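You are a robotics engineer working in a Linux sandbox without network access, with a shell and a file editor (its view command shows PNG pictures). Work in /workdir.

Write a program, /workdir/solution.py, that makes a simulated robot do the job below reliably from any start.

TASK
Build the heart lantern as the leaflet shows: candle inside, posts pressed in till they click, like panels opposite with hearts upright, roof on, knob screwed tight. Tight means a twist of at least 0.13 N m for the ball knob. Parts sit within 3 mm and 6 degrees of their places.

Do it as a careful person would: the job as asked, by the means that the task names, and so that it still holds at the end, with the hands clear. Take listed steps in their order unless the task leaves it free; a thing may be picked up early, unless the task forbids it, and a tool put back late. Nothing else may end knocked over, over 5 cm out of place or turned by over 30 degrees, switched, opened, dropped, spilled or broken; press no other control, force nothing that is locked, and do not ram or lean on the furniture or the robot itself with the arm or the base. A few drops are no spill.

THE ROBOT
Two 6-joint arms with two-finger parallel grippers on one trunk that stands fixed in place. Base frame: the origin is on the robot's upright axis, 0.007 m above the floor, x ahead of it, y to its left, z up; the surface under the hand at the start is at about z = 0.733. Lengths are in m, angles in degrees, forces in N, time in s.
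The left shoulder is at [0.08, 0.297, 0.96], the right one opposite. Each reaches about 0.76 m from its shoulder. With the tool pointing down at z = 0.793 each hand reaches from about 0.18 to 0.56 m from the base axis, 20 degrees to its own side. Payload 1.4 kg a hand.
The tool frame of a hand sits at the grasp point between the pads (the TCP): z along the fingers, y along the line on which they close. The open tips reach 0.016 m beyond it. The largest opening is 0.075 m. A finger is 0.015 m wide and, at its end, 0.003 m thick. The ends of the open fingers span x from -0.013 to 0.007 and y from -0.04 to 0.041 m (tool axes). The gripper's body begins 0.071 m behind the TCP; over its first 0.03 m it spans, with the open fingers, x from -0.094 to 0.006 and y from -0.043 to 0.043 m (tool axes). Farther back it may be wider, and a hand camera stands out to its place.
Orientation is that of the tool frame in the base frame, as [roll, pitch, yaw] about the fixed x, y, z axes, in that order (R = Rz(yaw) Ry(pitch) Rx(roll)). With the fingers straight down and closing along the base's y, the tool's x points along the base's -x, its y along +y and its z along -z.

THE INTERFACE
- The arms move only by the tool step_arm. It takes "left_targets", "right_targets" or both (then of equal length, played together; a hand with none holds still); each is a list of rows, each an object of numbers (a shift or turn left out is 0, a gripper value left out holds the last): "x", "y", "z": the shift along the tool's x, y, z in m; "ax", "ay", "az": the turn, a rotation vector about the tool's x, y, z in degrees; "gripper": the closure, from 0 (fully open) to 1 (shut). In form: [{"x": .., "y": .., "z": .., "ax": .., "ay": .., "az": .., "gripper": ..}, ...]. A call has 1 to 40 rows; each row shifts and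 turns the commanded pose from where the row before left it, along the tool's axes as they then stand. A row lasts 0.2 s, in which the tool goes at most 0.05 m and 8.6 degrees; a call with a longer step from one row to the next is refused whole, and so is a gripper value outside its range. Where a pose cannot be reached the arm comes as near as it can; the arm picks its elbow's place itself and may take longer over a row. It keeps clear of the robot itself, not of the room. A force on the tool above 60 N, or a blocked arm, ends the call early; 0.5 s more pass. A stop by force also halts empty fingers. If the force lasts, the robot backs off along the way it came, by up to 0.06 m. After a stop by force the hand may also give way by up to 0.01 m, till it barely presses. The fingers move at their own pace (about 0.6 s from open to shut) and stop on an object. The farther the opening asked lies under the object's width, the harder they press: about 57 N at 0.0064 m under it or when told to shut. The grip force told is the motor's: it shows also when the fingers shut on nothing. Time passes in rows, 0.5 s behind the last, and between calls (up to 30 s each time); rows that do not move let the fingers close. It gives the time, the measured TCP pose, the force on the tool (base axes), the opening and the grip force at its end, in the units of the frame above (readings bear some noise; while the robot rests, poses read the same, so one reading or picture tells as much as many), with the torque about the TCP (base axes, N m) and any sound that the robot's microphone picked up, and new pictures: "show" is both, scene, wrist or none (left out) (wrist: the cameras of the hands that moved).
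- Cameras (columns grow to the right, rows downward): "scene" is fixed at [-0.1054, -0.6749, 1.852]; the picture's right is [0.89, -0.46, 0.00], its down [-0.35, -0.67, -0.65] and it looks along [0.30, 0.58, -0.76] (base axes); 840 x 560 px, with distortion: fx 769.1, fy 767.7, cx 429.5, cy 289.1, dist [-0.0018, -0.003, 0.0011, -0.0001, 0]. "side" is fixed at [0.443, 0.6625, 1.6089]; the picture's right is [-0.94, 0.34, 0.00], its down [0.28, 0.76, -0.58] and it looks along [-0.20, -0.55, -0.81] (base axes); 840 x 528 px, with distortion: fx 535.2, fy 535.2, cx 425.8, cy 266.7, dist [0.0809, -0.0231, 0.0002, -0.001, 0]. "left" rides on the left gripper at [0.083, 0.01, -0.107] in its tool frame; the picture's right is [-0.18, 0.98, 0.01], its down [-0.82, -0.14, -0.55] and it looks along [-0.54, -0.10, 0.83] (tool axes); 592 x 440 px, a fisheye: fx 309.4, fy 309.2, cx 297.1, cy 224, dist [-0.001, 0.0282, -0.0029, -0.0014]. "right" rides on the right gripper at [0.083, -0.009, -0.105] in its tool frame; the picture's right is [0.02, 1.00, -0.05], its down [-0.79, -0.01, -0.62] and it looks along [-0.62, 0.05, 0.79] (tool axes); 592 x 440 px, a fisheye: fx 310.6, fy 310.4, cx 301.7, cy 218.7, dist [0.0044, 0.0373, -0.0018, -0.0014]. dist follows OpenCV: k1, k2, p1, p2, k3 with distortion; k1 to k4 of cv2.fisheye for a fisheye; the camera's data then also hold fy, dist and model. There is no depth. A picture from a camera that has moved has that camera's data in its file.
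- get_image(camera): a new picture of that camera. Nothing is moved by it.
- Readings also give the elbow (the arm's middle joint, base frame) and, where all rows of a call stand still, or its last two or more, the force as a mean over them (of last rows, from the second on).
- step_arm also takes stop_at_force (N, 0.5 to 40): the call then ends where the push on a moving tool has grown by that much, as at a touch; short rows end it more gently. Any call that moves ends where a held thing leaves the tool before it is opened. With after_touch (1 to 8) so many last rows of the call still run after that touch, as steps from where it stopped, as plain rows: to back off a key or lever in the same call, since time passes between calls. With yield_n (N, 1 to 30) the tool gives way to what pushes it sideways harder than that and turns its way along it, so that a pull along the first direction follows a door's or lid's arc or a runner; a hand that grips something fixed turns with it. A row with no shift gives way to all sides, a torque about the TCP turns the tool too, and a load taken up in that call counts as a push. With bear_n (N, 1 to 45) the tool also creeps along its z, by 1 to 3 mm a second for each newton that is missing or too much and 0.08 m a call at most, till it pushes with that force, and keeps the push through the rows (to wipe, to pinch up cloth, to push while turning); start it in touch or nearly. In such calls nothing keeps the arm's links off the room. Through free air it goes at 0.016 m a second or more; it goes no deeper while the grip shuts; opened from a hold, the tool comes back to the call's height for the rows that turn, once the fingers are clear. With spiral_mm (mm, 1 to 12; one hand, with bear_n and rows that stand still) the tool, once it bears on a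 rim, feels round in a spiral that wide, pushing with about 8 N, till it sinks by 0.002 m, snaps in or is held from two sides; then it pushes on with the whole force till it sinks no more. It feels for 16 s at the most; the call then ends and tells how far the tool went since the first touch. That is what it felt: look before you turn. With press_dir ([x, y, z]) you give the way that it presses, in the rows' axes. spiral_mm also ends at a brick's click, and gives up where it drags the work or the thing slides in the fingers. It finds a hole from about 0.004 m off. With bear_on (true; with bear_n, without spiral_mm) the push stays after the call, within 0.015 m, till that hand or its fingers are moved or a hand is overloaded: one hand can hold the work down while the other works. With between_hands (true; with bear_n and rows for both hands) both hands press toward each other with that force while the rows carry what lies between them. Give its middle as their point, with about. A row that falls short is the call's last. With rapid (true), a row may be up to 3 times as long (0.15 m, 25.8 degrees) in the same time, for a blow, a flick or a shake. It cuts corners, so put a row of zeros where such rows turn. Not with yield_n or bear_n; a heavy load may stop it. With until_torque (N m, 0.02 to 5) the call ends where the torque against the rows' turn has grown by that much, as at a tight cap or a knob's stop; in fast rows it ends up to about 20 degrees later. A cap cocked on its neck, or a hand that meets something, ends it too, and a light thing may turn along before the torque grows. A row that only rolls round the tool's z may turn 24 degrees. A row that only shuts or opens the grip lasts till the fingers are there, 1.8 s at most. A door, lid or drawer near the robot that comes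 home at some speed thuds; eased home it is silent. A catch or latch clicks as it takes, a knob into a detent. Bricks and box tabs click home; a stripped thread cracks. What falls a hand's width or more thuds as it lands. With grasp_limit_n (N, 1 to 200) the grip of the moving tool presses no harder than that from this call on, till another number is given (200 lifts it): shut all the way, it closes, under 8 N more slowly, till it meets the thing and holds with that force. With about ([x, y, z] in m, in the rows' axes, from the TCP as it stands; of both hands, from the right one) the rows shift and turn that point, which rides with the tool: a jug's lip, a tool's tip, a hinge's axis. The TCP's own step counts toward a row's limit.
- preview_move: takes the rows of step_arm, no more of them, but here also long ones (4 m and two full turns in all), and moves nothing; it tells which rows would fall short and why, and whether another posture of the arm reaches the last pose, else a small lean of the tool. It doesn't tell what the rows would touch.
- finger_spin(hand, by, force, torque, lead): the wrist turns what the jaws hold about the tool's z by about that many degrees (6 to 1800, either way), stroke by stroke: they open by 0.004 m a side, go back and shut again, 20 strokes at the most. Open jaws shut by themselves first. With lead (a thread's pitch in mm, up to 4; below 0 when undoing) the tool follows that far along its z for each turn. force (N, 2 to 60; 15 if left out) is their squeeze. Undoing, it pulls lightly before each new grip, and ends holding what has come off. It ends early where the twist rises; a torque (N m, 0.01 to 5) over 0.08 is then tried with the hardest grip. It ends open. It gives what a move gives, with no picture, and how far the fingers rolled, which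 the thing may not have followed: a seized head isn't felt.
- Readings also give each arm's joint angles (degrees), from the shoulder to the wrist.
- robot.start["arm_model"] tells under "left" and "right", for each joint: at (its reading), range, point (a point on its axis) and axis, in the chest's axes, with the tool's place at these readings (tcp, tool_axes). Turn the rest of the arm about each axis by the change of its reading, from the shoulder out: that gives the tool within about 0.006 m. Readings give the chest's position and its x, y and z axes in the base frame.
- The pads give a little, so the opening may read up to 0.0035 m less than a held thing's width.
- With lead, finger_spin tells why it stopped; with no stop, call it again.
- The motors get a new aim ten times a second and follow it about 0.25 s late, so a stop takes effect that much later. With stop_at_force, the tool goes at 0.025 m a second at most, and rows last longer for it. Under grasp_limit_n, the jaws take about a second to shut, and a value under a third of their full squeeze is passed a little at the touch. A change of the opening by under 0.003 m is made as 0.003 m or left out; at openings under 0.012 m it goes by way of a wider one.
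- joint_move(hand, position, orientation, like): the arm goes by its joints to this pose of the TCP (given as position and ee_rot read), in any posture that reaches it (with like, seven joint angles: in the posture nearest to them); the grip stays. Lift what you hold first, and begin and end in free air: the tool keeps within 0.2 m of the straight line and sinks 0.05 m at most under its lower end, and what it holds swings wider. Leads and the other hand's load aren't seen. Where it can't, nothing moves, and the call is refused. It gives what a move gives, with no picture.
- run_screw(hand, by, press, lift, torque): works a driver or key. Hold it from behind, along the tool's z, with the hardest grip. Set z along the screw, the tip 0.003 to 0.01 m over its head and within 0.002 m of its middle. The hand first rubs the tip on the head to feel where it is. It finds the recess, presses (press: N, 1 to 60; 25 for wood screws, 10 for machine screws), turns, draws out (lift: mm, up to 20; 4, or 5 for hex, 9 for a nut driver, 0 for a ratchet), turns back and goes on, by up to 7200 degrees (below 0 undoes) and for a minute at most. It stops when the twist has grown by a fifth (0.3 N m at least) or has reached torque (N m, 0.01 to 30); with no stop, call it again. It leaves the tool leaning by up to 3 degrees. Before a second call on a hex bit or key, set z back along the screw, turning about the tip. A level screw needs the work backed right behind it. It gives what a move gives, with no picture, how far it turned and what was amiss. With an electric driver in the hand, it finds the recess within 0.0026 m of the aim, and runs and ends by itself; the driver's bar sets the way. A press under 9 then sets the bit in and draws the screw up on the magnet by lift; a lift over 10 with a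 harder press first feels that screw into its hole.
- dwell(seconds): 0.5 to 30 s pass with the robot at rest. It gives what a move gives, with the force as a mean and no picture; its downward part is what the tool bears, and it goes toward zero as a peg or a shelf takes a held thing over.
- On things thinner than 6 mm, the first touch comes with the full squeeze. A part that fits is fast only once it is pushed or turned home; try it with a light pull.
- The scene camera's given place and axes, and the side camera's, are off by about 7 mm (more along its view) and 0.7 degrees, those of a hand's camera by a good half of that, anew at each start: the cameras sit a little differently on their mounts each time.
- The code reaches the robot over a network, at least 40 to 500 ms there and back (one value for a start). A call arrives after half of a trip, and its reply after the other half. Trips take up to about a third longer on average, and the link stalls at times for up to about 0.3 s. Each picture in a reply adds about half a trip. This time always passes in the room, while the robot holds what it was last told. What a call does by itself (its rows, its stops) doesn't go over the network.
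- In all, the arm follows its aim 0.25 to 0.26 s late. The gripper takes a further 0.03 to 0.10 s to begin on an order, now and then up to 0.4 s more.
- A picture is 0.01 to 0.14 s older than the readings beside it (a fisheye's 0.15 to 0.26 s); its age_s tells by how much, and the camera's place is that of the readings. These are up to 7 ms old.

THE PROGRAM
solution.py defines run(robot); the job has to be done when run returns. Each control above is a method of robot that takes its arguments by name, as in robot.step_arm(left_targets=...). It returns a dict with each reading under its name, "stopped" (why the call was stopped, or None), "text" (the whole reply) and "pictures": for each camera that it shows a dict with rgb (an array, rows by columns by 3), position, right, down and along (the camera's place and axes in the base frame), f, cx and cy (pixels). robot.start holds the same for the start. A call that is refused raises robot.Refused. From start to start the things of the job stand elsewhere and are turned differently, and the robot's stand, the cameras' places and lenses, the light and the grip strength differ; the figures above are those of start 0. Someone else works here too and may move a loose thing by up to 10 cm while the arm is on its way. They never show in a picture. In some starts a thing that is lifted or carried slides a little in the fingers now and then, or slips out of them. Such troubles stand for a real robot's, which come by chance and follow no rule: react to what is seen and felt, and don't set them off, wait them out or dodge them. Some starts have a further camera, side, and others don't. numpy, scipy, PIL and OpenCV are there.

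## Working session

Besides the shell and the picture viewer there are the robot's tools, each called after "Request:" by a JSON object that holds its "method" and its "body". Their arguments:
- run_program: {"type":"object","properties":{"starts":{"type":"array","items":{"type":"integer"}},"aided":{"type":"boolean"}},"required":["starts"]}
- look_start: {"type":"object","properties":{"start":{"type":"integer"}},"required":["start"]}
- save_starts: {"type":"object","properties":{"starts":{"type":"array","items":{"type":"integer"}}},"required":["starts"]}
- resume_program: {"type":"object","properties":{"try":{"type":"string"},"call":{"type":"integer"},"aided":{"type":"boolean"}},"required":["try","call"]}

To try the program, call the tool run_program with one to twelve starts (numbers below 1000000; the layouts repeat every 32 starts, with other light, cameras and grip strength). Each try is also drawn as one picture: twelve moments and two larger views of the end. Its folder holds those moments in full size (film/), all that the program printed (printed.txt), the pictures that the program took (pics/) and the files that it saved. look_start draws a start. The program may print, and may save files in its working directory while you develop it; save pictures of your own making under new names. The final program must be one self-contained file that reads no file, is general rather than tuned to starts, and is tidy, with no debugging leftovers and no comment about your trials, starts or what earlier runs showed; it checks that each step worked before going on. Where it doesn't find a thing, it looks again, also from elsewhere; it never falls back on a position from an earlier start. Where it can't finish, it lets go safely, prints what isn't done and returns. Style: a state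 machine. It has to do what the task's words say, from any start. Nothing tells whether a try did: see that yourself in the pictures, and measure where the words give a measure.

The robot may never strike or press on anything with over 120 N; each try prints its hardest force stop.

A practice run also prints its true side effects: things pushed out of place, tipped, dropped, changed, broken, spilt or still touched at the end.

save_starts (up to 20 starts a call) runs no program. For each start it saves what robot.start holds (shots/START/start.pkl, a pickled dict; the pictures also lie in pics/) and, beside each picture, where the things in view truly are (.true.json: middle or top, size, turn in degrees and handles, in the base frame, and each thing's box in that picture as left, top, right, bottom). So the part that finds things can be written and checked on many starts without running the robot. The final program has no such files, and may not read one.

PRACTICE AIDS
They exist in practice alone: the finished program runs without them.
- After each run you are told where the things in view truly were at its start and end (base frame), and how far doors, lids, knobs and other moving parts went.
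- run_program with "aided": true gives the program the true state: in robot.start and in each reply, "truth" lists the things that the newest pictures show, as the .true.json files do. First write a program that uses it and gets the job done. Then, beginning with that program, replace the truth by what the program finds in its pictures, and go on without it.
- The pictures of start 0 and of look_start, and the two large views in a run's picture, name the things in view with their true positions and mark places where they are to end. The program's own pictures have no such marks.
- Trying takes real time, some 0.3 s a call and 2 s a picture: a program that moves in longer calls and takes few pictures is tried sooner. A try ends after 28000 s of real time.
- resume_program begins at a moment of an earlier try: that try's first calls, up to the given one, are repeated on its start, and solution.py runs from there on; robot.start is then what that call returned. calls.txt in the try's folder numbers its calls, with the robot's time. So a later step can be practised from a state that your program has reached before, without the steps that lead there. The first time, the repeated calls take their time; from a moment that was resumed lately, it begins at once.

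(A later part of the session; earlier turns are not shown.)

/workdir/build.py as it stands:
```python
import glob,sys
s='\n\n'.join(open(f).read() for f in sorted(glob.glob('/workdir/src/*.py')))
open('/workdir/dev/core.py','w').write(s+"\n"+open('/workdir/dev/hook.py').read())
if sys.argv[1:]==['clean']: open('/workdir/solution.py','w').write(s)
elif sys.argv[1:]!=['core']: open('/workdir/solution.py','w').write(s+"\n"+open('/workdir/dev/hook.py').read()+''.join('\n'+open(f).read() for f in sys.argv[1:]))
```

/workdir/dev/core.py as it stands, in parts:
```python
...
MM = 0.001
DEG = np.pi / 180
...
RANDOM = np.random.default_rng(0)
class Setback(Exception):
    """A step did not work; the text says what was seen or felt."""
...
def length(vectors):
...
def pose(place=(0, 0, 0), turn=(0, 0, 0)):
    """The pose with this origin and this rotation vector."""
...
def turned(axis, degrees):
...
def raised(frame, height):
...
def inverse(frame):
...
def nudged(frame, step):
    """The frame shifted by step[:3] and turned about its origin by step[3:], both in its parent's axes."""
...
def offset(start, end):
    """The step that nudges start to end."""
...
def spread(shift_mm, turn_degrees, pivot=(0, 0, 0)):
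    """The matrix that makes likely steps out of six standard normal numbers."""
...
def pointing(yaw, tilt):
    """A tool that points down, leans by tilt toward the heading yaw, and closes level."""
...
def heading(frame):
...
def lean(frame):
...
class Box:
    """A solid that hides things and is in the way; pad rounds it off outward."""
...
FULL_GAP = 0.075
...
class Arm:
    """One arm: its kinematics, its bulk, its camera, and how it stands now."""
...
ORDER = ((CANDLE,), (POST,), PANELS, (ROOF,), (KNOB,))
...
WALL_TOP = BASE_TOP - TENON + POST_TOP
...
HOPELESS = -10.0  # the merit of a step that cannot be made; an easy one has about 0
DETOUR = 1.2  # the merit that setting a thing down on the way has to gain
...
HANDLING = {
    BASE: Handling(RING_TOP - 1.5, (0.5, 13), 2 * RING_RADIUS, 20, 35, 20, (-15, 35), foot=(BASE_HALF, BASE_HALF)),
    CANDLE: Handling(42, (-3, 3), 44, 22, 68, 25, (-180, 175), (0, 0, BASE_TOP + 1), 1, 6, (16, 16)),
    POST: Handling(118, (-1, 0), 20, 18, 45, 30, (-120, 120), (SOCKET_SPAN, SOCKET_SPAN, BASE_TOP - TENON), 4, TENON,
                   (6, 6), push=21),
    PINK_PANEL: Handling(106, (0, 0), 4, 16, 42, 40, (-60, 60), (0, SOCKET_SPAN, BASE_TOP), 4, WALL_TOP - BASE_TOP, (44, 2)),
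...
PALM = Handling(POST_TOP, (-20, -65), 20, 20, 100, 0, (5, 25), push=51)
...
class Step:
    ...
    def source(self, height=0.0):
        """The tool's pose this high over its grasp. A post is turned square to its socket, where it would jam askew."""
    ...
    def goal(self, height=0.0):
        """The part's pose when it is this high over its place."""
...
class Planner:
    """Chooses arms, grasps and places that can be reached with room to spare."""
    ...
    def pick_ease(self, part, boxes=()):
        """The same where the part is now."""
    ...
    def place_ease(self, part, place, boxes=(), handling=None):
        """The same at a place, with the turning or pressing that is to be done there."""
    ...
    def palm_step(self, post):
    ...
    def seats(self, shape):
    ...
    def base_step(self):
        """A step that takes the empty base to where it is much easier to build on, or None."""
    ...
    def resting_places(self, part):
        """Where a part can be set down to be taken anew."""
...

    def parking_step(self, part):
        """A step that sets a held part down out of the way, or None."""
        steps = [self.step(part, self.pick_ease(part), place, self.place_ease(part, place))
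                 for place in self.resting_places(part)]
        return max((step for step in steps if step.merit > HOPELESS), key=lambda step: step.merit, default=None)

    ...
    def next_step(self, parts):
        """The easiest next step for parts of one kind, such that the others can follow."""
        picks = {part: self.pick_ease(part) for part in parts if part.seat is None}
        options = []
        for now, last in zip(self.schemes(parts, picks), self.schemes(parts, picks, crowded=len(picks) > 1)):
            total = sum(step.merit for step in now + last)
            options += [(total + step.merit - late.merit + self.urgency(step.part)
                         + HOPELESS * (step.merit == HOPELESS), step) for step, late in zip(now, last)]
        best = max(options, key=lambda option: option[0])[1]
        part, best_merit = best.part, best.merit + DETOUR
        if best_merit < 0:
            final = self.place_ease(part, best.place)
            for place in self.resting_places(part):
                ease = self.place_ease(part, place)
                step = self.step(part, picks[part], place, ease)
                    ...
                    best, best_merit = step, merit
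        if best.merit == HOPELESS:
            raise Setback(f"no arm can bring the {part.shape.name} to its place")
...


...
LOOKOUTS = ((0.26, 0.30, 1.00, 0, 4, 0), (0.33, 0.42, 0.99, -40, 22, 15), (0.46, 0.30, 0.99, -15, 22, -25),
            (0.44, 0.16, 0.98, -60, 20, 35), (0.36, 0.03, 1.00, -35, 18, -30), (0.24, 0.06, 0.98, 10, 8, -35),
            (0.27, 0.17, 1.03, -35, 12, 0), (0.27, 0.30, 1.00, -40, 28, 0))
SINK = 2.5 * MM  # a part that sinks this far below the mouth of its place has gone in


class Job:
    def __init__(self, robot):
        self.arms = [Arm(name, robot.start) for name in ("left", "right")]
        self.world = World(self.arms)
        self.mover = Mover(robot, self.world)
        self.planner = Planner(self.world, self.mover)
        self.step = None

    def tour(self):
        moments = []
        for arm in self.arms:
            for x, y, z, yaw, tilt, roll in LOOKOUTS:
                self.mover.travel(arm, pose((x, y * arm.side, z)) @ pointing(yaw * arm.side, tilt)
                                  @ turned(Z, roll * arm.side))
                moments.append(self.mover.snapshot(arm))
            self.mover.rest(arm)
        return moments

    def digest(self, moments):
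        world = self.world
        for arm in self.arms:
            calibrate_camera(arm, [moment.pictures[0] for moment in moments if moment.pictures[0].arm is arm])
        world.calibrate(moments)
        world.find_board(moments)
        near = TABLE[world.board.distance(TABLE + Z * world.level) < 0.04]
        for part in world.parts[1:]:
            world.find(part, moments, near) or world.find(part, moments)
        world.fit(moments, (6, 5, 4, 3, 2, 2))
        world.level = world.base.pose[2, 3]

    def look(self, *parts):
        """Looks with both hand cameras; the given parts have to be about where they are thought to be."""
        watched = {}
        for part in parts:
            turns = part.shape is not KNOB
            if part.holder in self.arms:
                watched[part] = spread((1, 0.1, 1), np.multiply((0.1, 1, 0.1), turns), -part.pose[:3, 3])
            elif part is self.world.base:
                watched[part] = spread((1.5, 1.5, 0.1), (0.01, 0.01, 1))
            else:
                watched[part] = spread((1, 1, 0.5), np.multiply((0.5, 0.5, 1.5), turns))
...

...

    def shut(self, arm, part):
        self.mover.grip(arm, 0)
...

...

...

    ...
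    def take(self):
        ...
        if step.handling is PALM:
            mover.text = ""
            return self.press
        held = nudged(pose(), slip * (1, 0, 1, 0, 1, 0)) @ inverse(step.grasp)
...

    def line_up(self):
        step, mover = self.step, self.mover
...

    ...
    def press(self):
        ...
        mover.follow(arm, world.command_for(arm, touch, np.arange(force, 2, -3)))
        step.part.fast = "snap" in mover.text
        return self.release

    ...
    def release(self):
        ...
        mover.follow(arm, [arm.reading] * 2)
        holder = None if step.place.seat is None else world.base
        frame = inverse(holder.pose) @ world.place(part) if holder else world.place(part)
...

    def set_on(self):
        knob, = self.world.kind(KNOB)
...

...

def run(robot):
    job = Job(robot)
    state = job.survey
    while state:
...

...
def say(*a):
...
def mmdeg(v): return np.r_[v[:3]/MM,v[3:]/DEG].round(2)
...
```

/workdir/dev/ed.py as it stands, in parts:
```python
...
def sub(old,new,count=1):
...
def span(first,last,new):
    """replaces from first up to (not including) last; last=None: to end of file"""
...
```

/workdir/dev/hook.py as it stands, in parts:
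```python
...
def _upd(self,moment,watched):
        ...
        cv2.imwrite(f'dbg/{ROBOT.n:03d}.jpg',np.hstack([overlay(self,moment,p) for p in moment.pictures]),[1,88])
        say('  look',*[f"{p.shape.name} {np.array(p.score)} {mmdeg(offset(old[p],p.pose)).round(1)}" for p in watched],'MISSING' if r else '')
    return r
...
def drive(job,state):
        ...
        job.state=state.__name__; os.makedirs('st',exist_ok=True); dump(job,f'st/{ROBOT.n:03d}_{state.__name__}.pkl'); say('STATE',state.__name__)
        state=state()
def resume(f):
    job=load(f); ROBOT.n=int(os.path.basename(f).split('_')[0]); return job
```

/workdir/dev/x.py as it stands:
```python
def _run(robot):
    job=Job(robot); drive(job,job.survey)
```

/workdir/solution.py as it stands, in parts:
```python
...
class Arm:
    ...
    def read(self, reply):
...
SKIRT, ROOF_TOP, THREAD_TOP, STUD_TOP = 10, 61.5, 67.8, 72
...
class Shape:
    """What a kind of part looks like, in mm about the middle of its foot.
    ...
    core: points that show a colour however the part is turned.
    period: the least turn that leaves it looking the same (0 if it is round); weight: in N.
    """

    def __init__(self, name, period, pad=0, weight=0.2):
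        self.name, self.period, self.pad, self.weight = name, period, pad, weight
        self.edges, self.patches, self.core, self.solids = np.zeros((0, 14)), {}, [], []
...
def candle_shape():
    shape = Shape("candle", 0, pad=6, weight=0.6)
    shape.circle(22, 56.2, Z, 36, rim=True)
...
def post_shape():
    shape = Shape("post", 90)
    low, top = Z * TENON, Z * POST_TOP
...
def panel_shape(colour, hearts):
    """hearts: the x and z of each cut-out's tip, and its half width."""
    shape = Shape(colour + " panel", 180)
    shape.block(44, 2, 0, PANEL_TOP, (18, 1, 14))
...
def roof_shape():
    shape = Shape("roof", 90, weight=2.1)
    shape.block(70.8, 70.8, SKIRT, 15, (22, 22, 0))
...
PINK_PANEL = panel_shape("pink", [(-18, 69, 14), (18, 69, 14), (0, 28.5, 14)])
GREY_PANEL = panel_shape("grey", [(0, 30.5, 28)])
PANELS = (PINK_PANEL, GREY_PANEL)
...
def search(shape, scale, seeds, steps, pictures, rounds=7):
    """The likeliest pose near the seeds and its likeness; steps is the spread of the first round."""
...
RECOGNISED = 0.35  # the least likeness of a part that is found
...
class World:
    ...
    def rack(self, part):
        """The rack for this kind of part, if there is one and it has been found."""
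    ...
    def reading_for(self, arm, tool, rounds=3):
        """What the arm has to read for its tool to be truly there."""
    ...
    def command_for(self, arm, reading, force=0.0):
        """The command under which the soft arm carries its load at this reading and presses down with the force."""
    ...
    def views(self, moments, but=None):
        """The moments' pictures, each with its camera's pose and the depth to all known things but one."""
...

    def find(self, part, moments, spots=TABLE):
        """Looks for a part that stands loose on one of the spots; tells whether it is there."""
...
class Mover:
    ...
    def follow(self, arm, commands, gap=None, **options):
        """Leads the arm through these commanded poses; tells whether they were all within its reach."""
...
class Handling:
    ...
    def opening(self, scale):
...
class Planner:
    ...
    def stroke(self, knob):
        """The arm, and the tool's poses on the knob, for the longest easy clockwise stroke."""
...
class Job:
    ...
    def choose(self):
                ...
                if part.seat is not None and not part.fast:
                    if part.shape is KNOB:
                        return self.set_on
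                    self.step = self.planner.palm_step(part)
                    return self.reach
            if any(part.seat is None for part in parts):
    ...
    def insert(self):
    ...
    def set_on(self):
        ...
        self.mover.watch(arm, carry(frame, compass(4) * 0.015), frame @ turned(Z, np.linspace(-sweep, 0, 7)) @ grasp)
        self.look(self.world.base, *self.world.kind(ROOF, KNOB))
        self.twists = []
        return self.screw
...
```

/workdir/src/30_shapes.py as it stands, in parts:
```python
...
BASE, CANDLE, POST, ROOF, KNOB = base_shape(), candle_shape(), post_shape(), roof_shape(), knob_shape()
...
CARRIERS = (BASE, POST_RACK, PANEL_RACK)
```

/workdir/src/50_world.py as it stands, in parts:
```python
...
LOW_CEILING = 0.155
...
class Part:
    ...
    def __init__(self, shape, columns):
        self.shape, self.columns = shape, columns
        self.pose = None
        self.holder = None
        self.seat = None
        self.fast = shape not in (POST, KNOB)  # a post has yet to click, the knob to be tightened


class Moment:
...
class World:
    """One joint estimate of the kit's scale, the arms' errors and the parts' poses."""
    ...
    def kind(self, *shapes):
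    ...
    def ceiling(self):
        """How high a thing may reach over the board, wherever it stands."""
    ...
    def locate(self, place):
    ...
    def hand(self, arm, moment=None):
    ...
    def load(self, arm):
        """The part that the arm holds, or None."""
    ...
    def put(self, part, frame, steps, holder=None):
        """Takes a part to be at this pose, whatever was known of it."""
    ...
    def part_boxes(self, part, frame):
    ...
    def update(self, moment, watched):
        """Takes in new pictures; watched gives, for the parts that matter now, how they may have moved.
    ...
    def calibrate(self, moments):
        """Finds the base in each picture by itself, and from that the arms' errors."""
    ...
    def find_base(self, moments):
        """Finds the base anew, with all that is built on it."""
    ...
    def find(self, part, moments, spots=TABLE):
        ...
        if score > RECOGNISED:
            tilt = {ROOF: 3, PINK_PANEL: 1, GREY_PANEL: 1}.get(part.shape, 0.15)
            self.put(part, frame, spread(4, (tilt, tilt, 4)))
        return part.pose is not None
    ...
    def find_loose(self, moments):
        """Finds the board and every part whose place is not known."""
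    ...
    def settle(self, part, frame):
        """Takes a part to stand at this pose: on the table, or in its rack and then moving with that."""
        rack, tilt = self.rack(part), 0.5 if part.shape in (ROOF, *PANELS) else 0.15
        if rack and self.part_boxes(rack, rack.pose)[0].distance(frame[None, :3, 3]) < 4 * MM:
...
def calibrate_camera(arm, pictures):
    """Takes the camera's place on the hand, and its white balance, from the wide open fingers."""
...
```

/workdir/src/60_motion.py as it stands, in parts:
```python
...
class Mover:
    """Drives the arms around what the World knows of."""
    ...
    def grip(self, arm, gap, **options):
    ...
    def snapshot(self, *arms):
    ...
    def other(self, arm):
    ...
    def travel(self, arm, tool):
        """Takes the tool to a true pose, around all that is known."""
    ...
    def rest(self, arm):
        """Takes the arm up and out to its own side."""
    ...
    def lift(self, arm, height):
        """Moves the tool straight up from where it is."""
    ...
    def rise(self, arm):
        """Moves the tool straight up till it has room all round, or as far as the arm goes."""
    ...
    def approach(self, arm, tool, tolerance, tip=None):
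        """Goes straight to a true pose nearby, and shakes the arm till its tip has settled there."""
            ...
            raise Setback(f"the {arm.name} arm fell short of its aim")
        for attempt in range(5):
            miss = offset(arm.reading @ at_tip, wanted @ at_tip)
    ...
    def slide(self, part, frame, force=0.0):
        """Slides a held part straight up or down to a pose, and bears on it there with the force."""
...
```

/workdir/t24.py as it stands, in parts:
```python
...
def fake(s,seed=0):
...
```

```bash
cd /workdir && export OMP_NUM_THREADS=1 OPENBLAS_NUM_THREADS=1 && cat > /tmp/e.py <<'EOF'
from ed import *
span('        part, best_merit = best.part, best.merit + DETOUR','        if best.merit == HOPELESS','''        part = best.part
        if best.merit < -DETOUR:
            best = self.detour(part, best.place, best.merit + DETOUR) or best
''')
sub('''    def parking_step(self''','''    def detour(self, part, seat, least_merit, boxes=()):
        """The best step to a resting place from which the part gets to its seat, if both together have that merit."""
        best, pick, final = None, self.pick_ease(part), self.place_ease(part, seat)
        for place in self.resting_places(part):
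            ease = self.place_ease(part, place, boxes)
            step = self.step(part, pick, place, ease)
            merit = step.merit + self.step(part, ease, place, final).merit
            if merit > least_merit:
                best, least_merit = step, merit
        return best

    def early_step(self):
        """A step that takes the roof or the knob out of a corner that the lantern would close off, or None."""
        world, size = self.world, self.world.scale * MM
        lantern = [Box(world.base.pose, np.multiply((-60, -60, 0), size), np.multiply((60, 60, WALL_TOP), size))]
        for part in world.kind(ROOF, KNOB):
            seat, = self.seats(part.shape)
            if part.pose is not None and (later := self.pick_ease(part, lantern).max()) < -DETOUR:
                if step := self.detour(part, seat, later + DETOUR / 2, lantern):
                    say('PLAN', part.shape.name, step.arm.name, 'seat', None, 'tilt', round(180 - lean(step.grasp)), round(step.merit, 2))
                    return step
            lantern += world.part_boxes(part, world.locate(seat))
        return None

    def parking_step(self''')
span('class Job:','    def shut(self','''class Job:
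    """The state machine: each state is a method that does one stage of the work and returns the next state."""

    def __init__(self, robot):
        self.arms = [Arm(name, robot.start) for name in ("left", "right")]
        self.world = World(self.arms)
        self.mover = Mover(robot, self.world)
        self.planner = Planner(self.world, self.mover)
        self.step = None
        self.setbacks = []
        self.handled = []

    def tour(self):
        """Pictures of the whole table from the free hands; after a setback they are taken from elsewhere."""
        world, moments = self.world, []
        for arm in sorted(self.arms, key=lambda arm: world.load(arm) is None):
            for lookout in () if world.load(arm) else LOOKOUTS:
                x, y, z, yaw, tilt, roll = lookout + RANDOM.uniform(-1, 1, 6) * LOOKOUT_SCATTER * bool(self.setbacks)
                with contextlib.suppress(NoWay):
                    self.mover.travel(arm, pose((x, y * arm.side, z + world.ceiling() - LOW_CEILING))
                                      @ pointing(yaw * arm.side, tilt) @ turned(Z, roll * arm.side))
                    moments.append(self.mover.snapshot(arm))
            self.mover.rest(arm)
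        return moments

    def review(self, moments):
        """Finds the lantern anew, checks the part that was put on it last, and forgets all loose things."""
        world, base = self.world, self.world.base
        for part in world.parts[1:]:
            if part.holder not in (base, *self.arms):
                part.forget()
        if base.holder is None:
            world.find_base(moments)
        doubted = [part for part in self.handled[-1:] if part.holder is base]
        for part in doubted:
            world.find_over(part, moments, world.locate(self.step.place))

    def look(self, *parts):
        """Looks with both hand cameras; the parts and what they stand on have to be about where they were."""
        watched = {}
        for part in [part.holder for part in parts if isinstance(part.holder, Part)] + list(parts):
            turns = part.shape is not KNOB
            if part.holder in self.arms:
                watched[part] = spread((1, 0.1, 1), np.multiply((0.1, 1, 0.1), turns), -part.pose[:3, 3])
            elif part.shape in CARRIERS:
                watched[part] = spread((1.5, 1.5, 0.1), (0.01, 0.01, 1))
            else:
                watched[part] = spread((0.5 if part.holder else 1) * np.array([1, 1, 0.5]),
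                                       (part.shape.wobble, part.shape.wobble, 1.5 * turns))
        missing = self.world.update(self.mover.snapshot(*self.arms), watched)
        if missing:
            raise Setback(f"the {missing[0].shape.name} is not where it was")

    def look_at_work(self):
        self.look(*[self.world.base] * (self.step.place.seat is not None), self.step.part)

''')
span('    def shut(self','    def line_up(self','''    def holds(self, arm, part):
        return -5 < arm.gap / MM - HANDLING[part.shape].width * self.world.scale < 3 and arm.gap > 0.3 * MM

    def shut(self, arm, part):
        self.mover.grip(arm, 0)
        say('   gap', arm.gap, round(HANDLING[part.shape].width * self.world.scale, 1), ROBOT.last[arm.name+'_finger_force'])
        if not self.holds(arm, part):
            raise Setback(f"the fingers did not close on the {part.shape.name}")

    def sits(self, part, frame):
        """Whether a part on the base lies at this pose there."""
        middle = pose(Z * HANDLING[part.shape].grip * MM / 2)
        miss = offset(frame @ middle, part.pose @ middle)
        say('   SITS', mmdeg(miss))
        return length(miss[:3]) < 2.7 * MM and length(miss[3:5 + bool(part.shape.period)]) < 5.5 * DEG

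    def undone(self):
        return [part for shapes in ORDER for part in self.world.kind(*shapes) if part.seat is None or not part.fast]

    # -- states

    def survey(self):
        world, moments = self.world, self.tour()
        if world.board is None:
            for arm in self.arms:
                calibrate_camera(arm, [moment.pictures[0] for moment in moments if moment.pictures[0].arm is arm])
            world.calibrate(moments)
        else:
            self.review(moments)
        world.find_loose(moments)
        say('SURVEY', round(self.world.scale, 3), [(p.shape.name, round(p.score, 2)) for p in self.world.parts[1:] if np.isscalar(p.score) and p.score < .5])
        return self.choose

    def choose(self):
        world, planner, undone = self.world, self.planner, self.undone()
        held = world.load(self.arms[0]) or world.load(self.arms[1])
        if not undone:
            return self.finish
        if len(self.setbacks) > MOST_SETBACKS or len(self.handled) > MOST_STEPS:
            self.step = held and planner.parking_step(held)
            return self.line_up if self.step else self.finish
        for part in undone:
            if part.pose is None and (part.shape is not KNOB or part is undone[0]):
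                raise Setback(f"the {part.shape.name} is not in sight")
        slack = next((part for part in undone if part.seat is not None), None)
        if held is world.base:
            return self.line_up
        if slack and slack.shape is KNOB:
            return self.set_on
        step = planner.palm_step(slack) if slack else None
        if not self.handled:
            step = planner.base_step()
        if undone[0].shape is CANDLE and not held:
            step = step or planner.early_step()
        self.step = step or planner.next_step(next(world.kind(*shapes) for shapes in ORDER if (held or undone[0]).shape in shapes))
        self.handled.append(self.step.part)
        return self.line_up if held else self.reach

    def reach(self):
        step, mover = self.step, self.mover
        mover.text = ""
        mover.grip(step.arm, step.opening)
        mover.travel(step.arm, step.source(step.hover))
        self.look(step.part)
        return self.take

    def take(self):
        step, mover, world = self.step, self.mover, self.world
        arm, part = step.arm, step.part
        mover.approach(arm, step.source(step.hover), 2 * MM)
        for _ in range(3):
            mover.approach(arm, step.source(), 1.2 * MM)
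            self.look(part)
            slip = offset(pose(), inverse(world.hand(arm)) @ step.source())
            say('   slip', mmdeg(slip).round(1))
            if length(slip[:3] * (0.6, 1, 0.6)) < 2 * MM:
                break
        self.shut(arm, part)
        if step.handling is PALM:
            return self.press
        held, stand = nudged(pose(), slip * (1, 0, 1, 0, 1, 0)) @ inverse(step.grasp), part.holder
        turns = np.multiply((0.4, 1, 0.5), part.shape is not KNOB)
        world.put(part, held, spread((1, 0.4, 1), turns, -held[:3, 3]), arm)
        if part.shape is POST or stand is world.base:
            mover.slide(part, raised(world.place(part), step.clear))
        else:
            mover.lift(arm, step.clear)
        self.look(*filter(None, (stand, part)))
        return self.line_up

''')
sub('''        mover.text = ""
        for attempt''','''        for attempt''')
sub('''        step.part.fast = "snap" in mover.text
''','')
span('        holder = None if step.place.seat is None','    def set_on','''        frame, seated = world.place(part), step.place.seat is not None
        if part.shape in (BASE, KNOB):
            frame = pose((*frame[:2, 3], step.goal()[2, 3])) @ turned(Z, heading(frame))
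        if seated:
            world.put(part, inverse(world.base.pose) @ frame, spread(1, part.shape is not KNOB), world.base)
        else:
            world.settle(part, frame)
        mover.grip(arm, step.opening)
        mover.lift(arm, step.hover + 0.01)
        part.fast |= part.shape is POST and "snap" in mover.text
        part.seat = step.place.seat
        self.look_at_work()
        if seated and not self.sits(part, step.place.frame) and not (part.shape is POST and part.fast):
            part.seat = None
        mover.rest(mover.other(arm))
        mover.rest(arm)
        return self.choose

''')
span('''

def run(robot):''',None,'''
    def recover(self):
        """Gets both hands up and clear, so that the table can be surveyed anew."""
        world, mover = self.world, self.mover
        world.surveyed = False
        for arm in self.arms:
            part = world.load(arm)
            if part and not self.holds(arm, part):
                say('DROPPED', part.shape.name, arm.gap)
                part.forget()
            if not world.load(arm):
                mover.grip(arm, arm.gap + 0.012)
            mover.rise(arm)
        for arm in sorted(self.arms, key=lambda arm: -arm.reading[1, 3] * arm.side):
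            mover.rest(arm)
        return self.survey

    def finish(self):
        """Leaves the hands open and clear, and tells what is not done."""
        for arm in self.arms:
            with contextlib.suppress(Setback):
                self.mover.grip(arm, FULL_GAP)
        for part in self.undone():
            print(f"Not done: the {part.shape.name} is not {'in its place' if part.seat is None else 'fast'}.")
        say('FINISH', len(self.undone()))


def run(robot):
    job = Job(robot)
    state = job.survey
    while state:
        try:
            state = state()
        except Setback as setback:
            print(f"Setback: {setback}.")
            job.setbacks.append(setback)
            state = job.recover if len(job.setbacks) <= MOST_SETBACKS + 3 else job.finish
''')
sub('''SINK = 2.5''','''LOOKOUT_SCATTER = (0.03, 0.04, 0.01, 15, 5, 15)
MOST_SETBACKS, MOST_STEPS = 4, 24
SINK = 2.5''')
sub('''        self.shape, self.columns = shape, columns
        self.pose = None
        self.holder = None
        self.seat = None
        self.fast = shape not in (POST, KNOB)  # a post has yet to click, the knob to be tightened
''','''        self.shape, self.columns = shape, columns
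        self.forget()

    def forget(self):
        self.pose = self.holder = self.seat = None
        self.fast = self.shape not in (POST, KNOB)  # a post has yet to click, the knob to be tightened
''')
EOF
PYTHONPATH=dev python3 /tmp/e.py; grep -h " gap " runs/028*/dbg.txt runs/025*/dbg.txt | awk '{print $3*1000-$4, $4}' | sort -k2 -n | awk '{printf "%s/%s ", $1, $2}'
```

```text
-0.5/3.9 -0.5/3.9 -0.8/3.9 -0.8/3.9 -0.6/4.0 -0.6/4.0 -0.8/4.0 -0.8/4.0 -0.8/4.0 -0.9/4.0 -0.8/4.2 -0.8/4.2 -0.8/4.2 -0.8/4.2 -0.8/19.5 -0.8/19.5 -0.5/19.6 -0.8/19.6 -0.9/19.6 -0.7/19.7 -0.7/19.7 -0.9/19.7 -0.9/19.7 -0.6/20.2 -0.6/20.2 -0.7/20.2 -0.7/20.2 -0.7/20.2 -0.7/20.2 -0.9/20.2 -0.9/20.2 -0.9/20.2 -0.9/20.2 -0.4/21.0 -0.4/21.0 -0.4/21.0 -0.7/21.0 -0.7/21.0 -0.7/21.0 -0.8/21.0 -0.8/21.0 -0.8/21.0 -1.2/29.5 -1.2/29.5 -1.2/29.5 -1.2/29.5 -1.2/29.5 -1.2/29.5 -1.2/29.5 -1.2/29.5 -1.2/29.5 -1.2/29.5 -1.2/29.5 -1.2/29.5 -1.2/29.5 -1.2/29.5 -1.5/29.5 -1.5/29.5 -1.5/29.5 -1.5/29.5 -1.5/29.5 -1.5/29.5 -1.5/29.5 -1.5/29.5 -1.5/29.5 -1.5/29.5 -1.1/30.2 -1.1/30.2 -1.1/30.2 -1.1/30.2 -1.1/30.2 -1.2/30.2 -1.2/30.2 -1.2/30.2 -1.2/30.2 -1.2/30.2 -1.4/30.2 -1.4/30.2 -1.4/30.2 -1.4/30.2 -1.4/30.2 -1.4/30.2 -1.4/30.2 -1.4/30.2 -1.4/30.2 -1.4/30.2 -1.5/30.2 -1.5/30.2 -1.5/30.2 -1.5/30.2 -1.5/30.2 -1.5/30.2 -1.5/30.2 -1.6/30.2 -1.7/30.3 -0.4/35.4 -0.5/36.3 -0.2/37.8 -0.4/42.9 -0.8/43.1 -0.2/43.3 -0.3/44.4 -0.4/44.4 -0.5/44.5 -0.9/44.5 -0.4/46.2 -0.4/46.2 -1.6/52.7 -1.5/56.7 -1.6/56.7 
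```

```bash
cd /workdir && export OMP_NUM_THREADS=1 OPENBLAS_NUM_THREADS=1 && cat > /tmp/e.py <<'EOF'
from ed import *
sub("return -5 < arm.gap / MM - HANDLING[part.shape].width * self.world.scale < 3 and arm.gap > 0.3 * MM","return -2.8 < arm.gap / MM - HANDLING[part.shape].width * self.world.scale < 2")
span('    def review(self, moments)','    def look(self','''    def review(self, moments):
        """Finds everything anew; the part that was last on its way to a seat is looked for there first."""
        world, base, step = self.world, self.world.base, self.step
        doubted = (step and step.place.seat is not None and step.part.holder not in self.arms
                   and not step.part.clicked() and step.part)
        for part in world.parts[1:]:
            if part.holder not in (base, *self.arms) or part is doubted:
                part.forget()
        if base.holder is None:
            world.find_base(moments)
        if doubted:
            world.find_on_base(doubted, moments, step.goal(np.arange(-6 * MM, step.place.depth + 6 * MM, 3 * MM)))
        world.find_loose(moments)
        if doubted and doubted.holder is base and self.sits(doubted, step.place.frame):
            doubted.seat = step.place.seat

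''')
sub('''            world.calibrate(moments)
        else:
            self.review(moments)
        world.find_loose(moments)
''','''            world.calibrate(moments)
            world.find_loose(moments)
        else:
            self.review(moments)
''')
sub("and not (part.shape is POST and part.fast):","and not part.clicked():")
sub('''the knob to be tightened
''','''the knob to be tightened

    def clicked(self):
        return self.shape is POST and self.fast
''')
sub('''    def find(self, part, moments''','''    def find_on_base(self, part, moments, seeds):
        frame, score = search(part.shape, self.scale, seeds, spread(2, 3 * (part.shape is not KNOB)), self.views(moments))
        say('ONBASE', round(score, 2))
        if score > RECOGNISED - 0.05:
            self.put(part, inverse(self.base.pose) @ frame, spread(2, 2 * (part.shape is not KNOB)), self.base)

    def find(self, part, moments''')
sub('''            tilt = {ROOF: 3, PINK_PANEL: 1, GREY_PANEL: 1}.get(part.shape, 0.15)
''','''            tilt = 2.5 * part.shape.wobble
''')
sub("self.rack(part), 0.5 if part.shape in (ROOF, *PANELS) else 0.15","self.rack(part), part.shape.wobble")
sub('''(0 if it is round); weight: in N.
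''','''(0 if it is round).
    weight: in N; wobble: by how many degrees it may lean where it stands.
''')
sub('''pad=0, weight=0.2):
        self.name, self.period, self.pad, self.weight = name, period, pad, weight''','''pad=0, weight=0.2, wobble=0.0):
        self.name, self.period, self.pad, self.weight, self.wobble = name, period, pad, weight, wobble''')
sub("pad=6, weight=0.6)","pad=6, weight=0.6, wobble=0.1)")
sub('Shape("post", 90)','Shape("post", 90, wobble=0.1)')
sub('" panel", 180)','" panel", 180, wobble=0.5)')
sub("weight=2.1)","weight=2.1, wobble=1)")
sub('''        say('   SITS', mmdeg(miss))
''','''        if part.shape is KNOB:
            miss[2] = max(miss[2], 0)
        say('   SITS', mmdeg(miss))
''')
span('        self.twists = []','    def recover(self','''        self.strained = 0
        return self.screw

    def screw(self):
        """One clockwise stroke of the knob, slowly once the twist rises."""
        mover, world = self.mover, self.world
        (arm, grasp, sweep), (roof, knob) = self.stroke, world.kind(ROOF, KNOB)

        def readings(angles):
            return world.reading_for(arm, world.place(knob) @ turned(Z, -np.asarray(angles)) @ grasp)

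        mover.approach(arm, world.place(knob) @ grasp, 1.5 * MM)
        self.look(roof, knob)
        say('   knob on roof', (inverse(roof.pose) @ knob.pose)[:3, 3] / world.scale / MM - Z * ROOF_TOP, 'base', heading(world.base.pose).round(1))
        mover.approach(arm, world.place(knob) @ grasp, 1 * MM)
        self.shut(arm, knob)
        angle, twist, tight, log = 0, 0, False, []
        while angle < sweep and not tight:
            free = twist < FREE_TWIST
            way = np.linspace(angle, min(angle + (15 if free else 3), sweep), 4)
            mover.follow(arm, world.command_for(arm, readings(way[1:]), 1.5 if free else 4))
            angle, twist = way[-1], abs(arm.torque[2])
            self.strained += np.ptp(way) * (twist > FIRM_TWIST and not free)
            tight = twist > TIGHT_TWIST or self.strained > 25
            log.append(f'{arm.torque[2] * 100:.0f}')
        say('   twist', *log)
        mover.follow(arm, [arm.reading] * 2)
        mover.grip(arm, HANDLING[KNOB].opening(world.scale))
        self.strokes += 1
        if tight:
            return self.inspect
        if self.strokes * sweep > 3600:
            raise Setback("the knob turns but does not tighten")
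        mover.follow(arm, readings(np.linspace(angle, 0, int(angle / 6) + 2)))
        return self.screw

    def inspect(self):
        """Looks whether the knob that has stopped turning is down on the roof."""
        mover, world = self.mover, self.world
        arm, (roof, knob) = self.stroke[0], world.kind(ROOF, KNOB)
        mover.lift(arm, HANDLING[KNOB].hover * MM)
        self.look(roof, knob)
        say('   knob on roof', (inverse(roof.pose) @ knob.pose)[:3, 3] / world.scale / MM - Z * ROOF_TOP, 'base', heading(world.base.pose).round(1))
        if (inverse(roof.pose) @ knob.pose)[2, 3] > (ROOF_TOP * world.scale + 3) * MM:
            raise Setback("the knob jams short of the roof")
        knob.fast = True
        mover.rest(mover.other(arm))
        mover.rest(arm)
        return self.choose

''')
sub("self.look(self.world.base, *self.world.kind(ROOF, KNOB))\n        self.strained = 0","self.look(*self.world.kind(ROOF, KNOB))\n        self.strokes = self.strained = 0")
sub('''        self.step = None
        self.setbacks''','''        self.step = self.stroke = None
        self.strokes = self.strained = 0
        self.setbacks''')
sub('''MOST_SETBACKS, MOST''','''# Twists as the wrist reads them, its friction included (N m): the knob runs freely below the first; it is
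# tight at the last, or where the lantern itself turns under the second.
FREE_TWIST, FIRM_TWIST, TIGHT_TWIST = 0.15, 0.22, 0.31
MOST_SETBACKS, MOST''')
EOF
PYTHONPATH=dev python3 /tmp/e.py
python3 - <<'EOF'
s=open('/workdir/dev/hook.py').read()
s=s.replace("""        state=state()
""","""        try: state=state()
        except Setback as e:
            say('SETBACK',e); print('Setback',e); job.setbacks.append(str(e)); state=job.recover if len(job.setbacks)<=MOST_SETBACKS+3 else job.finish
""")
s=s.replace("""for p in watched],'MISSING' if r else '')""","""for p in watched],'al',*[np.array(getattr(p,'aligned',())) for p in moment.pictures],'MISSING' if r else '')
        odd=[(p.shape.name,len(h),round(np.mean(h),2)) for p,h in self.hits.items() if len(h)>40 and np.mean(h)<.3 and p not in watched]
        if odd: say('  odd',odd)""")
open('/workdir/dev/hook.py','w').write(s)
EOF
python3 build.py dev/x.py; python3 -m pyflakes solution.py 2>&1 | head; cat > /tmp/o.py <<'EOF'
import sys; sys.path.insert(0,'/workdir'); 
from t24 import *
core.say=print
for s in (0,5,7,24,11,8):
    j=fake(s,1); st=j.planner.early_step(); print(s,st and (st.part.pose[:3,3],st.goal()[:3,3]))
EOF
python3 /tmp/o.py
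```

```text
python3.13: No module named pyflakes
PLAN knob left seat None tilt 15 -0.4
0 (array([0.18, 0.25, 0.74]), array([ 0.37, -0.02,  0.74]))
5 None
7 None
24 None
11 None
8 None
```

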